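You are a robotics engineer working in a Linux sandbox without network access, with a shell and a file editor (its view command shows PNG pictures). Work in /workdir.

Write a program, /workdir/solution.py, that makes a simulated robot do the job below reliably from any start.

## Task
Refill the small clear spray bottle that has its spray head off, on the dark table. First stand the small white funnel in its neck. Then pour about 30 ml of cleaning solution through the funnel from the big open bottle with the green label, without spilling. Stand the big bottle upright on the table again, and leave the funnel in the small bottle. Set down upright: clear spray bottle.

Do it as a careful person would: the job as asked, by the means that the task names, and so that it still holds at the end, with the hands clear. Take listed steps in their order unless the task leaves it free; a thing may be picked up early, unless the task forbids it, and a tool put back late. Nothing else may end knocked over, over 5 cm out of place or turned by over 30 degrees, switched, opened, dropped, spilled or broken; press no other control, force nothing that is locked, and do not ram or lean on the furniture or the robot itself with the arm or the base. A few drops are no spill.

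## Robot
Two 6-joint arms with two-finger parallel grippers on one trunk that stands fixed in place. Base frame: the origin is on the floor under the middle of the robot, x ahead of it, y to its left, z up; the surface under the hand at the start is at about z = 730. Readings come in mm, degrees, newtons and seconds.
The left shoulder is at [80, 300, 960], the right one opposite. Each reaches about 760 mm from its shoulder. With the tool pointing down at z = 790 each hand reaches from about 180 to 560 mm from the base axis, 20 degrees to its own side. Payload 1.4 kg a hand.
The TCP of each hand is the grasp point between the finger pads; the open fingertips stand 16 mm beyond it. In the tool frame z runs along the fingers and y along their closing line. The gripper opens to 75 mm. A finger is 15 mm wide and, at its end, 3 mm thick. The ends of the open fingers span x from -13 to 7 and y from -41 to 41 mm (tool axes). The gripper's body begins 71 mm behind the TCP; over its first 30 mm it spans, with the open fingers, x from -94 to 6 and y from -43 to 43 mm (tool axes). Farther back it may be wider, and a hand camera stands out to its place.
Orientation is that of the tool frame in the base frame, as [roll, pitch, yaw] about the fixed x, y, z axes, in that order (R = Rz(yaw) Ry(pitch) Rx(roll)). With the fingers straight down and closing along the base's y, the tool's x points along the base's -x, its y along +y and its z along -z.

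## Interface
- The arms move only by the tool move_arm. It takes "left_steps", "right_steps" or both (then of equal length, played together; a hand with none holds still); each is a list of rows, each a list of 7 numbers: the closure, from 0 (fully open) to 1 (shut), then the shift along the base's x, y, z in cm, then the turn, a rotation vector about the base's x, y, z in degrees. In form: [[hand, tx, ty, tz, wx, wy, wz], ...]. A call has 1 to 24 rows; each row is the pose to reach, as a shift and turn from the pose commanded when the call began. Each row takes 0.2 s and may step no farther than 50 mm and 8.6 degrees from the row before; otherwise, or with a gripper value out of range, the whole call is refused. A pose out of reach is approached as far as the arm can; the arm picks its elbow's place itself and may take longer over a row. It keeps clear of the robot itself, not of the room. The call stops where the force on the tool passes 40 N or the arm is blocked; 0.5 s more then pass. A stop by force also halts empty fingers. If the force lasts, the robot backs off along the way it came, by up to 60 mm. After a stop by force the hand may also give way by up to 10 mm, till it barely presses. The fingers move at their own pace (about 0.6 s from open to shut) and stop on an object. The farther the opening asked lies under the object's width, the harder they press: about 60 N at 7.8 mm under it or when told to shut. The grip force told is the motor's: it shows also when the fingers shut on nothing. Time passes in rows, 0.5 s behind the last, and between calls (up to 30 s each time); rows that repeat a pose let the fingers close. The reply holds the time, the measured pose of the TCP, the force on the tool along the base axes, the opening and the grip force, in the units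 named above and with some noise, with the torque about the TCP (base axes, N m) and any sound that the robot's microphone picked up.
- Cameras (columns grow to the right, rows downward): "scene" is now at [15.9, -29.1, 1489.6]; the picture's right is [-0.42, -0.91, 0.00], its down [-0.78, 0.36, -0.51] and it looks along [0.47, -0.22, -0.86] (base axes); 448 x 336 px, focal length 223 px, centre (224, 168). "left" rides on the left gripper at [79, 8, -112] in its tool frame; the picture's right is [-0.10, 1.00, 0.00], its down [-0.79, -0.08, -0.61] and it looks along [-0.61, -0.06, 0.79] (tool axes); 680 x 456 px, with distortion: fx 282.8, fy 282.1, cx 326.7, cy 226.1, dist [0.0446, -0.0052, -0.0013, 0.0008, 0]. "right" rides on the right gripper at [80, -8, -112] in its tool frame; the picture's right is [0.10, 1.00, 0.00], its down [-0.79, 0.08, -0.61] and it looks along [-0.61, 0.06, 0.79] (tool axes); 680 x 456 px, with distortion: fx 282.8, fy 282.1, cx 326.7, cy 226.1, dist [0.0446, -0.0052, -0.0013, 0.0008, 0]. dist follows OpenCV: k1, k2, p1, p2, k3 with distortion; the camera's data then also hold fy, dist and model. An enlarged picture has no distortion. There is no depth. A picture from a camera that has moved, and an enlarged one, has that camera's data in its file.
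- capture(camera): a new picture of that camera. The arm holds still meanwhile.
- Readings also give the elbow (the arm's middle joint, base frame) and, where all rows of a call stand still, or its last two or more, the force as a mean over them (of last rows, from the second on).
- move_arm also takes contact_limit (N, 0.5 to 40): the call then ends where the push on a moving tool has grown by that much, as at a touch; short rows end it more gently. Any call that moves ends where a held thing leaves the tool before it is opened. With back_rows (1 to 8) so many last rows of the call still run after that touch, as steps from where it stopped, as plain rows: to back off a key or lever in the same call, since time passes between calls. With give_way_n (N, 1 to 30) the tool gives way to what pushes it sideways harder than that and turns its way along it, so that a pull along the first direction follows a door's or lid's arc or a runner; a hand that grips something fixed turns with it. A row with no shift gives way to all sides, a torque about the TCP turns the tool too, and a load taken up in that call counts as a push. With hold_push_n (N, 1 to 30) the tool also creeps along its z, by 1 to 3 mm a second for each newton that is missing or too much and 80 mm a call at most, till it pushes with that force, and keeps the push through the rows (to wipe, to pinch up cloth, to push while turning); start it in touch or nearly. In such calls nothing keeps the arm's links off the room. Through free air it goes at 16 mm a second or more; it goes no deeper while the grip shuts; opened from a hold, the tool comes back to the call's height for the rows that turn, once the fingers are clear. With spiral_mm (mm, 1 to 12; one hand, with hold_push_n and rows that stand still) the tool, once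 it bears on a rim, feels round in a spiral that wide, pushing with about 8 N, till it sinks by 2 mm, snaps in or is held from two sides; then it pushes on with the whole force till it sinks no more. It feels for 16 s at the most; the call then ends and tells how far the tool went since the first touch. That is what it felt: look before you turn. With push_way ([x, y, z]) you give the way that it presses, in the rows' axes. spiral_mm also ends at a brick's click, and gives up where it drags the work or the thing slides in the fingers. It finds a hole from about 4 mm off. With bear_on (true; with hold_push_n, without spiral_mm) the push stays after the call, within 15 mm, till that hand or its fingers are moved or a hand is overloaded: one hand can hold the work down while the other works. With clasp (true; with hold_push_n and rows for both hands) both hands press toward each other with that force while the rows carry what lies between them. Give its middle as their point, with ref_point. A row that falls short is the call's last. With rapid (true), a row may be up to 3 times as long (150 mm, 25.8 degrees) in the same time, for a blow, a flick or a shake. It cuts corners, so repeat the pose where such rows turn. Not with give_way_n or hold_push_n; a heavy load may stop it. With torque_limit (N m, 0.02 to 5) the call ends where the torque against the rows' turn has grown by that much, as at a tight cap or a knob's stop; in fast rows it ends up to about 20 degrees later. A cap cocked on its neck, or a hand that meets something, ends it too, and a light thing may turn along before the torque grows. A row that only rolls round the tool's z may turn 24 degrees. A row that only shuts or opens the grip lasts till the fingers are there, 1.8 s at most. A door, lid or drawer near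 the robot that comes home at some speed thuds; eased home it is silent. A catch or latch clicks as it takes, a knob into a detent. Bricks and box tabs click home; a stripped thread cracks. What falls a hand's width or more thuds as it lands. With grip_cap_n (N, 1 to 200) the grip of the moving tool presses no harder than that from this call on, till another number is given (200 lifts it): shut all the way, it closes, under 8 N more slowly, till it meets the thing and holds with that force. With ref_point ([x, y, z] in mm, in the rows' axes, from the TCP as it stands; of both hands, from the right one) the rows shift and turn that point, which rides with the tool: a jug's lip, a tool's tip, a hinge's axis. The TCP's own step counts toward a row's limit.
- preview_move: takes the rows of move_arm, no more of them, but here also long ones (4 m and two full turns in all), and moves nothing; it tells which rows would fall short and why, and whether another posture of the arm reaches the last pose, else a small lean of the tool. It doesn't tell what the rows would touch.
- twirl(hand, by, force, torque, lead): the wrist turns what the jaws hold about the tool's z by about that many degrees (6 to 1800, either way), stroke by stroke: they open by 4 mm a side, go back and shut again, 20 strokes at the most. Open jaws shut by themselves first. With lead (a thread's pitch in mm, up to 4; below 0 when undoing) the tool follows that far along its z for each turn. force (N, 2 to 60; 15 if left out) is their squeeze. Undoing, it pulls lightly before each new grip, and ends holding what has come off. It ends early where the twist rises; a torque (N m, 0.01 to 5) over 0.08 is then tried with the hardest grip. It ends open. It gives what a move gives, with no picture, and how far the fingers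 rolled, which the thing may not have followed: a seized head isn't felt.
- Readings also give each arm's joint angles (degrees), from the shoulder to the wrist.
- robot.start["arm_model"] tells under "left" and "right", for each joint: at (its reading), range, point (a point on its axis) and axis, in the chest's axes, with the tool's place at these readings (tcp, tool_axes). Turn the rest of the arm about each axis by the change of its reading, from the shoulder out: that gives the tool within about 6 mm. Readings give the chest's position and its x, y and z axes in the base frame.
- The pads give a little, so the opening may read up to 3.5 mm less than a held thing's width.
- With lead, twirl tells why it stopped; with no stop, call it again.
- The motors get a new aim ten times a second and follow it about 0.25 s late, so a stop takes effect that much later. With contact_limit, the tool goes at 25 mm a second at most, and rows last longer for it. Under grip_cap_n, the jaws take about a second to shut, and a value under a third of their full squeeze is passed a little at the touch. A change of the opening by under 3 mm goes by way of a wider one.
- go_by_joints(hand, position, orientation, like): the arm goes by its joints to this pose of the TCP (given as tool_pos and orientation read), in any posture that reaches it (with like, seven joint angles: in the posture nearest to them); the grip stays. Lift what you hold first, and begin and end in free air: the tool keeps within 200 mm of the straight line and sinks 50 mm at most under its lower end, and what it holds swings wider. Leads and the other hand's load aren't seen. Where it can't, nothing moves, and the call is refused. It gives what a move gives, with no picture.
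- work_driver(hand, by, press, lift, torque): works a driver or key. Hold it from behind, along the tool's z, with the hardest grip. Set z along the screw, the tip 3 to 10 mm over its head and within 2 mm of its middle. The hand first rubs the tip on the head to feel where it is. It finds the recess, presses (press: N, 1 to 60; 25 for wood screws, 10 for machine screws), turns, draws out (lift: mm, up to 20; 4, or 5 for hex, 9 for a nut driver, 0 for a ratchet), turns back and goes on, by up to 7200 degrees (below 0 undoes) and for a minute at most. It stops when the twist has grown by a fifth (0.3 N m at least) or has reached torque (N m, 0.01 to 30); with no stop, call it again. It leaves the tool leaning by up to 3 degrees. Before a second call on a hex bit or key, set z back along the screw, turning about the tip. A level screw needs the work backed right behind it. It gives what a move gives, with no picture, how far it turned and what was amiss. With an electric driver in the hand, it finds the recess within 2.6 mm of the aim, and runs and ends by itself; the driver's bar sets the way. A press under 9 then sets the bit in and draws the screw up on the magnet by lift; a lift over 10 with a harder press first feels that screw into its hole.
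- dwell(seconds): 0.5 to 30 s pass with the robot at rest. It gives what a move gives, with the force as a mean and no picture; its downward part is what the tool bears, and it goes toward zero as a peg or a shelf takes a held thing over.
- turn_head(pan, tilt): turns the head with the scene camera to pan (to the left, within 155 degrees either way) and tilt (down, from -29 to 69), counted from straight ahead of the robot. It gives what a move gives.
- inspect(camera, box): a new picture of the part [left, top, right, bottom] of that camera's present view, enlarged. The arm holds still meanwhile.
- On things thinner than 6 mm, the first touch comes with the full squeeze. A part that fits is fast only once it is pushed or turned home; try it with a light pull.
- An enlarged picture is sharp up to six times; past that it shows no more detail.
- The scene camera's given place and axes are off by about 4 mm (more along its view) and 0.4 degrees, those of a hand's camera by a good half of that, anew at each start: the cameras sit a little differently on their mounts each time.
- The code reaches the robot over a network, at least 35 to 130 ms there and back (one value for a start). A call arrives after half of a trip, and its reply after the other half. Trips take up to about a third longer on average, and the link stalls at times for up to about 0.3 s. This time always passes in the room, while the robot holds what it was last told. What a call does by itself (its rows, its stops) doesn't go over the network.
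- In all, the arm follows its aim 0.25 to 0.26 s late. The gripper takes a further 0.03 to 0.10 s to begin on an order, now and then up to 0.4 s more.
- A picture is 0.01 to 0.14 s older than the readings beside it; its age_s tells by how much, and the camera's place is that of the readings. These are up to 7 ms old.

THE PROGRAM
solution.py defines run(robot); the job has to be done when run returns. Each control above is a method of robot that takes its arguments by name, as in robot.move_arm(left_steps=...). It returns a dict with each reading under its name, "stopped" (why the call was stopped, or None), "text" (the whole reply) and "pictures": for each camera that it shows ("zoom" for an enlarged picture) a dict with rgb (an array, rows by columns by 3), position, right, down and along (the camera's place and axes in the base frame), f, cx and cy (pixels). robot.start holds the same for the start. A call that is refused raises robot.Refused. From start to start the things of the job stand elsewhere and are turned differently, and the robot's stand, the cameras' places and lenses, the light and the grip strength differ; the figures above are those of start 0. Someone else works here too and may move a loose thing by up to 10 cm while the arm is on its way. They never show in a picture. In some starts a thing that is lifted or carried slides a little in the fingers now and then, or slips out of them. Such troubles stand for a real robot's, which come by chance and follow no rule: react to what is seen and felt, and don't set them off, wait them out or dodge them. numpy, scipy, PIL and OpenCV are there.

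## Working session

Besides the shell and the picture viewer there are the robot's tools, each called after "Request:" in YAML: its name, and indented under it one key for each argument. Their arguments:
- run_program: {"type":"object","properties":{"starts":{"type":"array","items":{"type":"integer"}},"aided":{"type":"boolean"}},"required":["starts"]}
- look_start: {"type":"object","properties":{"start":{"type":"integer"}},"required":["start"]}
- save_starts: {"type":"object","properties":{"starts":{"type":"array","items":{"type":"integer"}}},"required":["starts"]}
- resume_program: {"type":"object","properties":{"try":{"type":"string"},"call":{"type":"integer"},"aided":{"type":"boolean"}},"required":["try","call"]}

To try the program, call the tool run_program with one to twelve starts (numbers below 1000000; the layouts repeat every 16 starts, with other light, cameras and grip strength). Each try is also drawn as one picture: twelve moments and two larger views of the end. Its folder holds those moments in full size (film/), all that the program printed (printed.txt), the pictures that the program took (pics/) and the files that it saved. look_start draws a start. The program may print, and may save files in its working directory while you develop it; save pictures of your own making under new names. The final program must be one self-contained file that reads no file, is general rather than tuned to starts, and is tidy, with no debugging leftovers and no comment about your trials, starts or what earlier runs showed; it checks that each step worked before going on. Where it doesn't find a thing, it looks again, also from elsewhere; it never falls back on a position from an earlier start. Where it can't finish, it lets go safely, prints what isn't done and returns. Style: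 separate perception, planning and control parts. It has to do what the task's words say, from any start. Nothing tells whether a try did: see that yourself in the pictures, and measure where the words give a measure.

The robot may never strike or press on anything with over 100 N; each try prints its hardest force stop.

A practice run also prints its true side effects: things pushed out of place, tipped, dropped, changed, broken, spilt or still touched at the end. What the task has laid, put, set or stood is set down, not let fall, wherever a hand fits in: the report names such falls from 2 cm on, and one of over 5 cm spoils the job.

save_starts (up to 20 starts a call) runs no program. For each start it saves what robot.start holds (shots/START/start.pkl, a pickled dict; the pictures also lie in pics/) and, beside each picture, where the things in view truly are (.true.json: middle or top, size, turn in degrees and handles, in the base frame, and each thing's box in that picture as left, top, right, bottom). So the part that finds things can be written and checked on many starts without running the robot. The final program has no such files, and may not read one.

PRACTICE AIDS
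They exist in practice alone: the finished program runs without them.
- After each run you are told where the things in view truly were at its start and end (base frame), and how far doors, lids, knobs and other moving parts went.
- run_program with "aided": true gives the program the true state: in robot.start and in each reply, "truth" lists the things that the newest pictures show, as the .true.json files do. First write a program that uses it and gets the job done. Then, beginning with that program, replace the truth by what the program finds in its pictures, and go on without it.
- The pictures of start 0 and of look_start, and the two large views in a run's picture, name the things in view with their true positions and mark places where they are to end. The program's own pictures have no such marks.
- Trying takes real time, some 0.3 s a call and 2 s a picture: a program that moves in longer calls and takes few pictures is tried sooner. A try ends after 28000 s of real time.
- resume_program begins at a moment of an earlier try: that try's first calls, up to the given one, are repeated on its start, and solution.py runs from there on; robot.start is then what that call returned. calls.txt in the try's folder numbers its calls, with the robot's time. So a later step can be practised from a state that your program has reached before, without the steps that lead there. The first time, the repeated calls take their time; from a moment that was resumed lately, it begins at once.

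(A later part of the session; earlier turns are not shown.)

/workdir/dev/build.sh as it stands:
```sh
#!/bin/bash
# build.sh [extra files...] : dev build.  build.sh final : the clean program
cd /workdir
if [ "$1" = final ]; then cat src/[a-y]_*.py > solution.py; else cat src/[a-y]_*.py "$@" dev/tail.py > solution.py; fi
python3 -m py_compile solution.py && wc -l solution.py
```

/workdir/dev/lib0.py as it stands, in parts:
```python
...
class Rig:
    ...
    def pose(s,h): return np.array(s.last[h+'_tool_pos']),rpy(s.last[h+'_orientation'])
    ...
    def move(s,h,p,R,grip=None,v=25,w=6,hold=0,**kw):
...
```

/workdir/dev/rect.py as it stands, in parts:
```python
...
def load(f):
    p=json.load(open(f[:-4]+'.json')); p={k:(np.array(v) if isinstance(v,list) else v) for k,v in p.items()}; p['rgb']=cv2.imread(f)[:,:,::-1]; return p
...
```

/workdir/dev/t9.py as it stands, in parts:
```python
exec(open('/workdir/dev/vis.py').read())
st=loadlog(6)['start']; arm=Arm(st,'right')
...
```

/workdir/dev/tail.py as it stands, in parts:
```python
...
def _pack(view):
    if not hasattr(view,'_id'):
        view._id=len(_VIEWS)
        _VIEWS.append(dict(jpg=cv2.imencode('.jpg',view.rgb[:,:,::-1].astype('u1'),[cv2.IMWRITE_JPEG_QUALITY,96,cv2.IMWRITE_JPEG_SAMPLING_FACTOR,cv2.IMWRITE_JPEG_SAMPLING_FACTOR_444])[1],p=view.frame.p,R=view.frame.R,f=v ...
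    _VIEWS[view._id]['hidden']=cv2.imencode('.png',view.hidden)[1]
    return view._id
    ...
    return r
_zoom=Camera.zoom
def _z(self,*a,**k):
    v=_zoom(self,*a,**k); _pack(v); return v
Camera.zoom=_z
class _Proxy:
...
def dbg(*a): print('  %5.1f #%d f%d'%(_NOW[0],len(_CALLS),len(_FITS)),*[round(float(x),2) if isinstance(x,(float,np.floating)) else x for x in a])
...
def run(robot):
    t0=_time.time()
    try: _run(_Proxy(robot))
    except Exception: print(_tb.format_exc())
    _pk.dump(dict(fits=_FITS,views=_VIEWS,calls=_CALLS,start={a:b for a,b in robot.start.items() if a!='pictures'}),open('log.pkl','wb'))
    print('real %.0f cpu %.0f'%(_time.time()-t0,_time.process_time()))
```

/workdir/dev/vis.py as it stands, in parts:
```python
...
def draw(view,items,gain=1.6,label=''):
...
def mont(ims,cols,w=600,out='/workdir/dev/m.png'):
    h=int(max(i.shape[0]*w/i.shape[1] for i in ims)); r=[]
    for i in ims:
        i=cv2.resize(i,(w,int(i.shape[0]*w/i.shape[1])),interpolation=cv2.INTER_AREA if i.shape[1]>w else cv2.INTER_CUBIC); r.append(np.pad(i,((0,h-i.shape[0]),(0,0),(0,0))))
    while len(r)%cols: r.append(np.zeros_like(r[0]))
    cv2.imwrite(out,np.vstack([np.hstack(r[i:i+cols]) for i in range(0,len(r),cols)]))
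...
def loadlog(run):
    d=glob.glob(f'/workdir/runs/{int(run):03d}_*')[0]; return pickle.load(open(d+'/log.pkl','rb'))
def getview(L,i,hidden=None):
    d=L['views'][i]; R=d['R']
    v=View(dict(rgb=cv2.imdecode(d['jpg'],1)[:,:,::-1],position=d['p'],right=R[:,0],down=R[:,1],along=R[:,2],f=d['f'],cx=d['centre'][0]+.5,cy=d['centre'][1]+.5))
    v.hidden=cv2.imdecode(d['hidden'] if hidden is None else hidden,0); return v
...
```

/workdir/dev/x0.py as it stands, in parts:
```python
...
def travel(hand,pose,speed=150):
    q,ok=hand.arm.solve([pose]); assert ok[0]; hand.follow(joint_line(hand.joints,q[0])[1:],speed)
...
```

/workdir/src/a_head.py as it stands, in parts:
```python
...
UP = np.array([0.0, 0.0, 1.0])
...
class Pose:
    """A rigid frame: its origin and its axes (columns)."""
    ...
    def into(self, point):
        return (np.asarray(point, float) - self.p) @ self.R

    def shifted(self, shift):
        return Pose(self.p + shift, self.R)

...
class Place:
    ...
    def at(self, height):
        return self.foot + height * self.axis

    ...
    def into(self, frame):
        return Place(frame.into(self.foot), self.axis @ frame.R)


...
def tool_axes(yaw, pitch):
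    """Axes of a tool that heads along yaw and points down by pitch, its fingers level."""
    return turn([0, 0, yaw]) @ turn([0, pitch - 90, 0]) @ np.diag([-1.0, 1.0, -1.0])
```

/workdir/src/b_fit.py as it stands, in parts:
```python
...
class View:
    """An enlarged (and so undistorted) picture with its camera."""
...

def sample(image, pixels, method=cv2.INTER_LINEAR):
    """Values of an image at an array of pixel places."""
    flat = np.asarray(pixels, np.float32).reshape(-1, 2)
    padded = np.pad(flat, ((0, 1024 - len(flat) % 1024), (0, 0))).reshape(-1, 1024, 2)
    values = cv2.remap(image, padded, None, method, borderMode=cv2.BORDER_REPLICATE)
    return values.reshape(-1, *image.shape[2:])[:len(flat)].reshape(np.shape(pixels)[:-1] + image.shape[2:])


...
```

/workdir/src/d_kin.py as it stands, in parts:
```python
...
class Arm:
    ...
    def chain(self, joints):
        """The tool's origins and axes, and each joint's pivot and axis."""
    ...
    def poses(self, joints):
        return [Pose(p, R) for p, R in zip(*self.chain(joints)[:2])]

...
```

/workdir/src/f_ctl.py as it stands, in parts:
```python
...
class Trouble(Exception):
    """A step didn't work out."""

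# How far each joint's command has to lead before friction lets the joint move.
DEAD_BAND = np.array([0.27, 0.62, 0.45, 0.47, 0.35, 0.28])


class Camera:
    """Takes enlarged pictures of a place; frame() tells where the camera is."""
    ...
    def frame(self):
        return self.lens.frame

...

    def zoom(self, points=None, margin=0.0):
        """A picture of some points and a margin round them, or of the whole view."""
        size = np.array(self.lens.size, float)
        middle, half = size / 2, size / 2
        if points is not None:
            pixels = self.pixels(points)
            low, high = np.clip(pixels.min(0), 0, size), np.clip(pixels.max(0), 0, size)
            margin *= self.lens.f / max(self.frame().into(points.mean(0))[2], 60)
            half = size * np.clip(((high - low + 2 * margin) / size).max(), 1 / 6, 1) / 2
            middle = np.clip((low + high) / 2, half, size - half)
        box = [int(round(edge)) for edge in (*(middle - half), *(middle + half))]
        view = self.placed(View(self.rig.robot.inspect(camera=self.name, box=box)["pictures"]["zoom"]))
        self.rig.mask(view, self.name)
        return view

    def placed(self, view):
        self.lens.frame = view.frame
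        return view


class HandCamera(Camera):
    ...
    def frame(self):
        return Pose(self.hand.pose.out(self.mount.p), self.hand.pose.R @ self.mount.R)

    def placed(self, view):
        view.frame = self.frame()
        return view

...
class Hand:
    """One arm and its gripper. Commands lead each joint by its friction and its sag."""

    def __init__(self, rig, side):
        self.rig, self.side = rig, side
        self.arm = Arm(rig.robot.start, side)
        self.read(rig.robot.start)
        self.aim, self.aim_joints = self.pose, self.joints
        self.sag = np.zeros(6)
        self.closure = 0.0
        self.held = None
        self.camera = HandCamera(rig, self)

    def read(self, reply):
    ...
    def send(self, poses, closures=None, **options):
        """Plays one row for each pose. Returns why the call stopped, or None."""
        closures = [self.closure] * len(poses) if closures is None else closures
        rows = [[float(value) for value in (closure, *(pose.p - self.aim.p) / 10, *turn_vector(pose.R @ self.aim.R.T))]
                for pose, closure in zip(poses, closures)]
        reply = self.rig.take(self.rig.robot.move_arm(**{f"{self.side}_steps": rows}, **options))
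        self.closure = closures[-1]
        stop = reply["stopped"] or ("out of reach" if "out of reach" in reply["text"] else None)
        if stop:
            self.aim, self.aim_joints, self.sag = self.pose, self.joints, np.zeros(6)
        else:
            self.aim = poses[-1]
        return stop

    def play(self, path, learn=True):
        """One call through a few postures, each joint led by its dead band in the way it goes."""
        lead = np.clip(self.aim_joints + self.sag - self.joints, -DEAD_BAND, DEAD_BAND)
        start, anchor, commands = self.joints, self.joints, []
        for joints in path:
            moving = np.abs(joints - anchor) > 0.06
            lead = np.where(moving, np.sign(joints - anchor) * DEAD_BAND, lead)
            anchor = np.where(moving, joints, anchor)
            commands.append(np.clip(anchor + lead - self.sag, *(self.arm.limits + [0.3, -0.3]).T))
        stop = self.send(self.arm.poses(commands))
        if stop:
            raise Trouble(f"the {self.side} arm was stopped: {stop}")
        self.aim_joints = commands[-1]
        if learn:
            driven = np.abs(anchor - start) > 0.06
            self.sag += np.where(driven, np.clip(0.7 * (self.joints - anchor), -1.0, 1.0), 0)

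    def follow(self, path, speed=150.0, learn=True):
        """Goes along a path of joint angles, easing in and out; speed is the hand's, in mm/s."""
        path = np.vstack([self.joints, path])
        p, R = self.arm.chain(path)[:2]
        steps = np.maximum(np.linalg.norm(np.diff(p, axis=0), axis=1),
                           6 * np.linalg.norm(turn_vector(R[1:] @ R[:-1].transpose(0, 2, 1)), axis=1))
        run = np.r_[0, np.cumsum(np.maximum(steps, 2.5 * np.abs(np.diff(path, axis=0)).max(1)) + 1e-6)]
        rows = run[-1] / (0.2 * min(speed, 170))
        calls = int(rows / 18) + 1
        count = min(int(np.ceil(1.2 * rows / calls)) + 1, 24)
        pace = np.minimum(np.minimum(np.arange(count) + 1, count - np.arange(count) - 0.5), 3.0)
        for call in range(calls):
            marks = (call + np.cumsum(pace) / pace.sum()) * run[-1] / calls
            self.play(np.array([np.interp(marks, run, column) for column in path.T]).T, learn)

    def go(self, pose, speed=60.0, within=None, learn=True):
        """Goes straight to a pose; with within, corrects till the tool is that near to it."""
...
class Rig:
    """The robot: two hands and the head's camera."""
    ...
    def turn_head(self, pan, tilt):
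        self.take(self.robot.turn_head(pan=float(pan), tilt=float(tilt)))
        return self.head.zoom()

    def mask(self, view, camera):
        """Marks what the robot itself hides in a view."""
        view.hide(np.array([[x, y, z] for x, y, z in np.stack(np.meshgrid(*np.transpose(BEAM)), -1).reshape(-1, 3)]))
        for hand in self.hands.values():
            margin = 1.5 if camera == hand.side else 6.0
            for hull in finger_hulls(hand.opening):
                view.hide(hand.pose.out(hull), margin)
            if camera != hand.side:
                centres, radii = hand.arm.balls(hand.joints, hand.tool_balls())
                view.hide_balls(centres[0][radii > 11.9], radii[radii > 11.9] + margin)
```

```bash
cd /workdir; python3 - <<'E'
import re
s=open('src/f_ctl.py').read()
s=s.replace('''# How far each joint's command has to lead before friction lets the joint move.
DEAD_BAND = np.array([0.27, 0.62, 0.45, 0.47, 0.35, 0.28])
''','''# How far each joint's command has to lead before friction lets the joint move,
# and how far the joint gives to a torque (degrees to the newton metre).
FRICTION_LEAD = np.array([0.19, 0.48, 0.38, 0.30, 0.24, 0.21])
COMPLIANCE = np.array([0.8, 0.8, 0.8, 7.3, 7.3, 7.3])
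''')
old=s[s.index('    def zoom(self, points=None'):s.index('    def placed(self, view):\n        self.lens.frame')]
new='''    def picture(self, box):
        box = [int(round(edge)) for edge in box]
        return self.placed(View(self.rig.robot.inspect(camera=self.name, box=box)["pictures"]["zoom"]))

    def zoom(self, points=None, margin=0.0):
        """A picture of some points and a margin round them, or of the whole view."""
        size = np.array(self.lens.size, float)
        middle, half = size / 2, size / 2
        if points is not None:
            pixels = self.pixels(points)
            low, high = np.clip(pixels.min(0), 0, size), np.clip(pixels.max(0), 0, size)
            margin *= self.lens.f / max(self.frame().into(points.mean(0))[2], 60)
            half = size * np.clip(((high - low + 2 * margin) / size).max(), 1 / 6, 1) / 2
            middle = np.clip((low + high) / 2, half, size - half)
        return self.rig.masked(self.picture((*(middle - half), *(middle + half))), self.name)

    def panorama(self, points):
        """One large picture of some points, joined from pictures enlarged four times."""
        size = np.array(self.lens.size)
        tile, pixels = size // 4, np.clip(self.pixels(points), 0, size)
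        counts = np.clip(np.ceil(np.ptp(pixels, axis=0) / tile), 1, 4).astype(int)
        corner = np.clip((pixels.min(0) + pixels.max(0) - counts * tile) // 2, 0, size - counts * tile)
        corners = [[corner + tile * (column, row) for column in range(counts[0])] for row in range(counts[1])]
        return self.rig.masked(joined([[self.picture((*low, *(low + tile))) for low in row] for row in corners]), self.name)

'''
s=s.replace(old,new)
s=s.replace('''"""One arm and its gripper. Commands lead each joint by its friction and its sag."""''','''"""One arm and its gripper. Commands lead each joint by its friction and by its sag under a load."""''')
s=s.replace('''        self.aim, self.aim_joints = self.pose, self.joints
        self.sag = np.zeros(6)
        self.closure = 0.0
        self.held = None
''','''        self.aim, self.command = self.pose, self.joints
        self.leads = np.array([-FRICTION_LEAD, FRICTION_LEAD])
        self.closure = 0.0
        self.held, self.weight = None, 0.0
''')
s=s.replace('''            self.aim, self.aim_joints, self.sag = self.pose, self.joints, np.zeros(6)
''','''            self.aim, self.command = self.pose, self.joints
''')
old=s[s.index('    def play(self, path'):s.index('    def follow(self, path')]
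new='''    def sag(self, path):
        """How far the held thing's weight bends each joint in some postures."""
        if not self.weight:
            return np.zeros_like(path)
        p, R, pivots, axes = self.arm.chain(path)
        lever = (p + R @ self.held[1].at(0.35 * self.held[0].height))[:, None] - pivots
        return COMPLIANCE * np.sum(np.cross(lever / 1000, -self.weight * UP) * axes, -1)

    def play(self, path, learn=True):
        """One call through a few postures. With learn, the leads are corrected by how it ended."""
        start, anchor, way, commands = self.joints, self.joints, np.zeros(6), [self.command]
        for joints, sag in zip(path, self.sag(path)):
            moving = np.abs(joints - anchor) > 0.06
            way, anchor = np.where(moving, np.sign(joints - anchor), way), np.where(moving, joints, anchor)
            led = np.clip(anchor + np.where(way > 0, self.leads[1], self.leads[0]) - sag, *(self.arm.limits + [0.3, -0.3]).T)
            commands.append(np.where(way != 0, led, commands[-1]))
        stop = self.send(self.arm.poses(commands[1:]))
        lag = anchor - self.joints
        if stop or np.abs(lag).max() > 5:
            self.aim, self.command = (self.pose, self.joints) if stop else (self.aim, commands[-1])
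            raise Trouble(f"the {self.side} arm was held up: {stop or 'it lags behind'}")
        self.command = commands[-1]
        if learn:
            concerned = np.array([way < 0, way > 0]) | (np.abs(anchor - start) > 3)
            self.leads += np.where(concerned & (np.abs(lag) > 0.08), np.clip(0.6 * lag, -1.0, 1.0), 0)

'''
s=s.replace(old,new)
s=s.replace('''    def mask(self, view, camera):''','''    def masked(self, view, camera):''')
s=s.rstrip('\n')+'\n        return view\n'
open('src/f_ctl.py','w').write(s)

s=open('src/b_fit.py').read()
s=s.replace('''def sample(image, pixels''','''def joined(tiles):
    """One view from rows of views that lie edge to edge."""
    view = tiles[0][0]
    view.rgb = np.vstack([np.hstack([tile.rgb for tile in row]) for row in tiles])
    view.size, view.hidden = view.rgb.shape[1::-1], np.zeros(view.rgb.shape[:2], np.uint8)
    return view


def sample(image, pixels''')
open('src/b_fit.py','w').write(s)

s=open('dev/tail.py').read()
s=s.replace('''_zoom=Camera.zoom
def _z(self,*a,**k):
    v=_zoom(self,*a,**k); _pack(v); return v
Camera.zoom=_z''','''_masked=Rig.masked
def _z(self,*a,**k):
    v=_masked(self,*a,**k); _pack(v); return v
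Rig.masked=_z''')
s=s.replace("calls=_CALLS,start","calls=_CALLS,truth=_TRUTH,start")
open('dev/tail.py','w').write(s)
E
cat > dev/e11.py <<'E'

def run(robot):
    rig=Rig(robot)
    for h in rig.hands.values():
        sg=1 if h.side=='left' else -1
        if h.pose.p[2]<1000: h.go(h.pose.shifted([0,0,1030-h.pose.p[2]]),150)
        travel(h,Pose(np.array([225,sg*295,1090.]),tool_axes(0,60))); dbg(h.side,h.pose.p,h.leads)
    rig.turn_head(0,69)
    pts=np.array([[x,y,z] for x in (150,850) for y in (-450,450) for z in (730,890)],float)
    v=rig.head.panorama(pts); dbg(v.size,v.f)
    for n,t in list(_TRUTH.items()):
        if 'bottle' in n or 'funnel' in n or n=='white spray head':
            c=np.array(t['centre'])
            if abs(c[1])<450: rig.head.zoom(c[None],10); dbg(n,c,len(_VIEWS)-1)
E
dev/build.sh dev/x0.py dev/e11.py
```

```text
846 solution.py
```

Request:
run_program:
  starts: [16,17,18,19]
  aided: true

```text
start 16: the program ran to its end; ended at 9 s after 22 calls; force stops 0; side effects: none; picture: runs/014_start16/film.png
truly, at the start (base frame, mm): small white funnel middle [412.0, -72.0, 760.0], turned 173.0 degrees; white-topped spray bottle middle [318.0, -72.0, 777.0], turned -176.0 degrees; solution bottle middle [583.0, -88.0, 808.0], turned 130.0 degrees; dark table top [600.0, 292.0, 730.0], turned 180.0 degrees; pink spray button middle [419.0, -181.0, 837.0], slid to -0.0 (shut 0.0, open 5.0); pink spray head middle [419.0, -181.0, 805.0], turned -140.0 degrees; purple spray button middle [476.0, -173.0, 837.0], slid to -0.0 (shut 0.0, open 5.0); white spray button middle [280.0, -197.0, 740.0], slid to -0.0 (shut 0.0, open 5.0); white spray head middle [309.0, -184.0, 740.0], turned 115.0 degrees; purple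 spray head middle [476.0, -173.0, 805.0], turned -30.0 degrees; pink-topped spray bottle middle [419.0, -181.0, 776.0], turned -140.0 degrees; dip tube of the white head middle [356.0, -164.0, 736.0], turned to 0.1 degrees (shut -32.0, open 32.0); dip tube of the pink head middle [422.0, -179.0, 756.0], turned to -0.1 degrees (shut -32.0, open 32.0); purple-topped spray bottle middle [476.0, -173.0, 776.0], turned -30.0 degrees; dip tube of the purple head middle [472.0, -175.0, 756.0], turned to -0.1 degrees (shut -32.0, open 32.0); blue spray button middle [470.0, 650.0, 837.0], slid to -0.0 (shut 0.0, open 5.0)
truly, at the end (base frame, mm): small white funnel middle [412.0, -72.0, 760.0], turned 173.0 degrees; white-topped spray bottle middle [318.0, -72.0, 777.0], turned -176.0 degrees; solution bottle middle [583.0, -88.0, 808.0], turned 130.0 degrees; dark table top [600.0, 292.0, 730.0], turned 180.0 degrees; pink spray button middle [419.0, -181.0, 837.0], slid to -0.0 (shut 0.0, open 5.0); pink spray head middle [419.0, -181.0, 805.0], turned -140.0 degrees; white spray head middle [309.0, -184.0, 740.0], turned 115.0 degrees; purple spray button middle [476.0, -173.0, 837.0], slid to -0.0 (shut 0.0, open 5.0); purple spray head middle [476.0, -173.0, 805.0], turned -30.0 degrees; pink-topped spray bottle middle [419.0, -181.0, 776.0], turned -140.0 degrees; dip tube of the white head middle [356.0, -164.0, 736.0], turned to 0.1 degrees (shut -32.0, open 32.0); dip tube of the pink head middle [422.0, -179.0, 756.0], turned to -0.1 degrees (shut -32.0, open 32.0); purple-topped spray bottle middle [476.0, -173.0, 776.0], turned -30.0 degrees; dip tube of the purple head middle [472.0, -175.0, 756.0], turned to -0.1 degrees (shut -32.0, open 32.0)
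truly, parts that move: pink spray button slides from 0 (shut) to 5 (open) mm: -0 at the start, -0 to -0 on the way, -0 at the end; purple spray button slides from 0 (shut) to 5 (open) mm: -0 at the start, -0 to -0 on the way, -0 at the end; white spray button slides from 0 (shut) to 5 (open) mm: -0 at the start, -0 to -0 on the way, -0 at the end; dip tube of the white head turns from -32 (shut) to 32 (open) degrees: 0.1 at the start, 0.1 to 0.1 on the way, 0.1 at the end; dip tube of the pink head turns from -32 (shut) to 32 (open) degrees: -0.1 at the start, -0.1 to -0.1 on the way, -0.1 at the end; dip tube of the purple head turns from -32 (shut) to 32 (open) degrees: -0.1 at the start, -0.1 to -0.1 on the way, -0.1 at the end; blue spray button slides from 0 (shut) to 5 (open) mm: -0 at the start, -0 to -0 on the way, -0 at the end
    2.5 #1 f0 left [ 224.4  296.7 1090. ] [[-0.2 -0.3 -0.5 -0.3 -0.2 -0.2]
 [ 0.5  0.7  0.3  0.3  0.2  0.3]]
    4.9 #2 f0 right [ 224.9 -295.2 1090.4] [[-0.3 -0.4 -0.4 -0.3 -0.2 -0.2]
 [ 0.   0.6  0.4  0.3  0.   0.2]]
    6.3 #16 f0 (1792, 1008) 899.0
    6.3 #17 f0 small white funnel [412. -72. 760.] 2
    6.3 #18 f0 white-topped spray bottle [318. -72. 777.] 3
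    6.3 #19 f0 solution bottle [583. -88. 808.] 4
    6.3 #20 f0 white spray head [ 309. -184.  740.] 5
    6.3 #21 f0 pink-topped spray bottle [ 419. -181.  776.] 6
    6.3 #22 f0 purple-topped spray bottle [ 476. -173.  776.] 7
real 26 cpu 1

start 17: the program ran to its end; ended at 9 s after 19 calls; force stops 0; side effects: none; picture: runs/014_start17/film.png
truly, at the start (base frame, mm): small white funnel middle [311.0, -199.0, 760.0], turned 93.0 degrees; white-topped spray bottle middle [403.0, -244.0, 777.0], turned -152.0 degrees; solution bottle middle [678.0, -285.0, 808.0], turned -49.0 degrees; dark table top [600.0, 192.0, 730.0], turned 180.0 degrees; pink spray button middle [497.0, -281.0, 837.0], slid to -0.0 (shut 0.0, open 5.0); pink spray head middle [497.0, -281.0, 805.0], turned -140.0 degrees; white spray button middle [385.0, -331.0, 741.0], slid to -0.0 (shut 0.0, open 5.0); white spray head middle [414.0, -320.0, 740.0], turned -71.0 degrees; purple spray button middle [554.0, -273.0, 837.0], slid to -0.0 (shut 0.0, open 5.0); pink-topped spray bottle middle [497.0, -281.0, 776.0], turned -140.0 degrees; dip tube of the white head middle [463.0, -306.0, 737.0], turned to 0.0 degrees (shut -32.0, open 32.0); purple spray head middle [554.0, -273.0, 805.0], turned -30.0 degrees; blue spray button middle [470.0, 550.0, 837.0], slid to -0.0 (shut 0.0, open 5.0); dip tube of the pink head middle [500.0, -279.0, 756.0], turned to -0.1 degrees (shut -32.0, open 32.0); blue spray head middle [470.0, 550.0, 805.0], turned 0.0 degrees; purple-topped spray bottle middle [554.0, -273.0, 776.0], turned -30.0 degrees
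truly, at the end (base frame, mm): small white funnel middle [311.0, -199.0, 760.0], turned 93.0 degrees; white-topped spray bottle middle [403.0, -244.0, 777.0], turned -152.0 degrees; solution bottle middle [678.0, -285.0, 808.0], turned -49.0 degrees; dark table top [600.0, 192.0, 730.0], turned 180.0 degrees; pink spray button middle [497.0, -281.0, 837.0], slid to -0.0 (shut 0.0, open 5.0); pink spray head middle [497.0, -281.0, 805.0], turned -140.0 degrees; white spray button middle [385.0, -331.0, 741.0], slid to -0.0 (shut 0.0, open 5.0); white spray head middle [414.0, -320.0, 740.0], turned -71.0 degrees; purple spray button middle [554.0, -273.0, 837.0], slid to -0.0 (shut 0.0, open 5.0); pink-topped spray bottle middle [497.0, -281.0, 776.0], turned -140.0 degrees; dip tube of the white head middle [463.0, -306.0, 737.0], turned to 0.0 degrees (shut -32.0, open 32.0); purple spray head middle [554.0, -273.0, 805.0], turned -30.0 degrees; dip tube of the pink head middle [500.0, -279.0, 756.0], turned to -0.1 degrees (shut -32.0, open 32.0); blue spray button middle [470.0, 550.0, 837.0], slid to -0.0 (shut 0.0, open 5.0); blue spray head middle [470.0, 550.0, 805.0], turned 0.0 degrees
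truly, parts that move: pink spray button slides from 0 (shut) to 5 (open) mm: -0 at the start, -0 to -0 on the way, -0 at the end; white spray button slides from 0 (shut) to 5 (open) mm: -0 at the start, -0 to -0 on the way, -0 at the end; purple spray button slides from 0 (shut) to 5 (open) mm: -0 at the start, -0 to -0 on the way, -0 at the end; dip tube of the white head turns from -32 (shut) to 32 (open) degrees: 0 at the start, 0 to 0 on the way, 0 at the end; blue spray button slides from 0 (shut) to 5 (open) mm: -0 at the start, -0 to -0 on the way, -0 at the end; dip tube of the pink head turns from -32 (shut) to 32 (open) degrees: -0.1 at the start, -0.1 to -0.1 on the way, -0.1 at the end; dip tube of the purple head turns from -32 (shut) to 32 (open) degrees: -0.1 at the start, -0.1 to -0.1 on the way, -0.1 at the end
    2.4 #1 f0 left [ 224.5  294.8 1090.5] [[-0.2 -0.3 -0.4 -0.3 -0.2 -0.2]
 [-0.1  0.6  0.4  0.3 -0.1 -0.1]]
    4.9 #2 f0 right [ 223.5 -295.  1090.9] [[-0.2 -0.4 -0.3 -0.5 -0.2 -0.1]
 [ 0.2  0.6  0.5  0.1  0.2  0.2]]
    6.5 #13 f0 (1344, 1008) 801.8
    6.5 #14 f0 small white funnel [ 311. -199.  760.] 2
    6.5 #15 f0 white-topped spray bottle [ 403. -244.  777.] 3
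    6.5 #16 f0 solution bottle [ 678. -285.  808.] 4
    6.5 #17 f0 white spray head [ 414. -320.  740.] 5
    6.5 #18 f0 pink-topped spray bottle [ 497. -281.  776.] 6
    6.5 #19 f0 purple-topped spray bottle [ 554. -273.  776.] 7
real 24 cpu 1

start 18: the program ran to its end; ended at 0 s after 0 calls; force stops 0; side effects: none; picture: runs/014_start18/film.png
truly, at the start (base frame, mm): small white funnel middle [274.0, 26.0, 760.0], turned -159.0 degrees; white-topped spray bottle middle [422.0, -76.0, 777.0], turned -60.0 degrees; solution bottle middle [780.0, -278.0, 808.0], turned -113.0 degrees; dark table top [600.0, 242.0, 730.0], turned 180.0 degrees; blue-topped spray bottle middle [470.0, 600.0, 776.0], turned 0.0 degrees; folded duster middle [699.0, 435.0, 741.0]; pink spray button middle [533.0, -151.0, 837.0], slid to -0.0 (shut 0.0, open 5.0); white spray button middle [427.0, -219.0, 740.0], slid to -0.0 (shut 0.0, open 5.0); pink spray head middle [533.0, -151.0, 805.0], turned -140.0 degrees; white spray head middle [457.0, -208.0, 740.0], turned 111.0 degrees; green spray head middle [580.0, 620.0, 807.0], turned -120.0 degrees; green-topped spray bottle middle [580.0, 620.0, 777.0], turned -120.0 degrees; dip tube of the green head middle [580.0, 616.0, 756.0], turned to -0.1 degrees (shut -32.0, open 32.0); pink-topped spray bottle middle [533.0, -151.0, 776.0], turned -140.0 degrees; dip tube of the white head middle [504.0, -188.0, 736.0], turned to 0.4 degrees (shut -32.0, open 32.0); purple spray button middle [589.0, -142.0, 837.0], slid to -0.0 (shut 0.0, open 5.0)
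truly, at the end (base frame, mm): small white funnel middle [274.0, 26.0, 760.0], turned -159.0 degrees; white-topped spray bottle middle [422.0, -76.0, 777.0], turned -60.0 degrees; solution bottle middle [780.0, -278.0, 808.0], turned -113.0 degrees; dark table top [600.0, 242.0, 730.0], turned 180.0 degrees; blue-topped spray bottle middle [470.0, 600.0, 776.0], turned 0.0 degrees; folded duster middle [699.0, 435.0, 741.0]; pink spray button middle [533.0, -151.0, 837.0], slid to -0.0 (shut 0.0, open 5.0); white spray button middle [427.0, -219.0, 740.0], slid to -0.0 (shut 0.0, open 5.0); pink spray head middle [533.0, -151.0, 805.0], turned -140.0 degrees; white spray head middle [457.0, -208.0, 740.0], turned 111.0 degrees; green spray head middle [580.0, 620.0, 807.0], turned -120.0 degrees; green-topped spray bottle middle [580.0, 620.0, 777.0], turned -120.0 degrees; dip tube of the green head middle [580.0, 616.0, 756.0], turned to -0.1 degrees (shut -32.0, open 32.0); pink-topped spray bottle middle [533.0, -151.0, 776.0], turned -140.0 degrees; dip tube of the white head middle [504.0, -188.0, 736.0], turned to 0.4 degrees (shut -32.0, open 32.0); purple spray button middle [589.0, -142.0, 837.0], slid to -0.0 (shut 0.0, open 5.0)
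truly, parts that move: pink spray button slides from 0 (shut) to 5 (open) mm: -0 at the start, -0 to -0 on the way, -0 at the end; white spray button slides from 0 (shut) to 5 (open) mm: -0 at the start, -0 to -0 on the way, -0 at the end; dip tube of the green head turns from -32 (shut) to 32 (open) degrees: -0.1 at the start, -0.1 to -0.1 on the way, -0.1 at the end; dip tube of the white head turns from -32 (shut) to 32 (open) degrees: 0.4 at the start, 0.4 to 0.4 on the way, 0.4 at the end; purple spray button slides from 0 (shut) to 5 (open) mm: -0 at the start, -0 to -0 on the way, -0 at the end
Traceback (most recent call last):
  File "solution.py", line 843, in run
    try: _run(_Proxy(robot))
         ~~~~^^^^^^^^^^^^^^^
  File "solution.py", line 794, in run
    if h.pose.p[2]<1000: h.go(h.pose.shifted([0,0,1030-h.pose.p[2]]),150)
                         ~~~~^^^^^^^^^^^^^^^^^^^^^^^^^^^^^^^^^^^^^^^^^^^^
  File "solution.py", line 704, in go
    raise Trouble(f"the {self.side} arm can't reach {np.round(pose.p)}")
<run_path>.Trouble: the left arm can't reach [ 398.  301. 1030.]

real 0 cpu 1

start 19: the program ran to its end; ended at 10 s after 17 calls; force stops 0; side effects: none; picture: runs/014_start19/film.png
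truly, at the start (base frame, mm): small white funnel middle [362.0, 208.0, 760.0], turned 26.0 degrees; white-topped spray bottle middle [451.0, 3.0, 777.0], turned 51.0 degrees; solution bottle middle [476.0, 317.0, 808.0], turned 151.0 degrees; dark table top [253.0, 595.0, 730.0], turned -135.0 degrees; pink spray button middle [450.0, 124.0, 837.0], slid to -0.0 (shut 0.0, open 5.0); pink spray head middle [450.0, 124.0, 805.0], turned -95.0 degrees; purple spray button middle [485.0, 170.0, 837.0], slid to -0.0 (shut 0.0, open 5.0); purple spray head middle [485.0, 170.0, 805.0], turned 15.0 degrees; pink-topped spray bottle middle [450.0, 124.0, 776.0], turned -95.0 degrees; white spray button middle [366.0, 41.0, 740.0], slid to -0.0 (shut 0.0, open 5.0); dip tube of the white head middle [399.0, 117.0, 737.0], turned to 0.3 degrees (shut -32.0, open 32.0); dip tube of the pink head middle [451.0, 127.0, 756.0], turned to -0.1 degrees (shut -32.0, open 32.0); white spray head middle [378.0, 70.0, 740.0], turned -22.0 degrees; purple-topped spray bottle middle [485.0, 170.0, 776.0], turned 15.0 degrees; dip tube of the purple head middle [483.0, 166.0, 756.0], turned to -0.1 degrees (shut -32.0, open 32.0)
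truly, at the end (base frame, mm): small white funnel middle [362.0, 208.0, 760.0], turned 26.0 degrees; white-topped spray bottle middle [451.0, 3.0, 777.0], turned 51.0 degrees; solution bottle middle [476.0, 317.0, 808.0], turned 151.0 degrees; dark table top [253.0, 595.0, 730.0], turned -135.0 degrees; pink spray button middle [450.0, 124.0, 837.0], slid to -0.0 (shut 0.0, open 5.0); purple spray button middle [485.0, 170.0, 837.0], slid to -0.0 (shut 0.0, open 5.0); pink spray head middle [450.0, 124.0, 805.0], turned -95.0 degrees; purple spray head middle [485.0, 170.0, 805.0], turned 15.0 degrees; pink-topped spray bottle middle [450.0, 124.0, 776.0], turned -95.0 degrees; dip tube of the white head middle [399.0, 117.0, 737.0], turned to 0.3 degrees (shut -32.0, open 32.0); purple-topped spray bottle middle [485.0, 170.0, 776.0], turned 15.0 degrees; dip tube of the pink head middle [451.0, 127.0, 756.0], turned to -0.1 degrees (shut -32.0, open 32.0); dip tube of the purple head middle [483.0, 166.0, 756.0], turned to -0.1 degrees (shut -32.0, open 32.0)
truly, parts that move: pink spray button slides from 0 (shut) to 5 (open) mm: -0 at the start, -0 to -0 on the way, -0 at the end; purple spray button slides from 0 (shut) to 5 (open) mm: -0 at the start, -0 to -0 on the way, -0 at the end; white spray button slides from 0 (shut) to 5 (open) mm: -0 at the start, -0 to -0 on the way, -0 at the end; dip tube of the white head turns from -32 (shut) to 32 (open) degrees: 0.3 at the start, 0.3 to 0.3 on the way, 0.3 at the end; dip tube of the pink head turns from -32 (shut) to 32 (open) degrees: -0.1 at the start, -0.1 to -0.1 on the way, -0.1 at the end; dip tube of the purple head turns from -32 (shut) to 32 (open) degrees: -0.1 at the start, -0.1 to -0.1 on the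 way, -0.1 at the end
    2.4 #1 f0 left [ 222.8  296.8 1090.8] [[ 0.  -0.2 -0.4 -0.5 -0.2 -0. ]
 [ 0.4  0.8  0.4  0.1  0.2  0.4]]
    6.8 #3 f0 right [ 224.7 -295.6 1092. ] [[-0.1 -0.3 -0.6 -0.1 -0.2 -0.1]
 [ 0.3  0.7  0.2  0.5  0.2  0.3]]
    8.3 #11 f0 (1344, 672) 732.7
    8.3 #12 f0 small white funnel [362. 208. 760.] 2
    8.3 #13 f0 white-topped spray bottle [451.   3. 777.] 3
    8.3 #14 f0 solution bottle [476. 317. 808.] 4
    8.3 #15 f0 pink-topped spray bottle [450. 124. 776.] 5
    8.3 #16 f0 white spray head [378.  70. 740.] 6
    8.3 #17 f0 purple-topped spray bottle [485. 170. 776.] 7
real 24 cpu 1
```

```bash
cd /workdir; sed -i 's/if h.pose.p\[2\]<1000: h.go(h.pose.shifted(\[0,0,1030-h.pose.p\[2\]\]),150)/if h.pose.p[2]<950: h.go(h.pose.shifted([0,0,50]),150)/; s/; dbg(h.side,h.pose.p,h.leads)//; s/; dbg(n,c,len(_VIEWS)-1)/; _VIEWS[-1]["what"]=n/' dev/e11.py; dev/build.sh dev/x0.py dev/e11.py
python3 - <<'E'
s=open('/workdir/dev/vis.py').read()
s=s.replace("""    d=glob.glob(f'/workdir/runs/{int(run):03d}_*')[0]; return""","""    a=str(run).split(':'); d=glob.glob(f'/workdir/runs/{int(a[0]):03d}_start'+(a[1] if a[1:] else '*'))[0]; return""")
open('/workdir/dev/vis.py','w').write(s)
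E
cat > /tmp/a.py <<'E'
exec(open('/workdir/dev/vis.py').read())
ims=[]
for r in ('14:16','14:19'):
    L=loadlog(r)
    ims+=[draw(getview(L,0),[],1.3),draw(getview(L,1),[],1.3)]
mont(ims,2,900)
E
python3 /tmp/a.py
```

```text
846 solution.py
```

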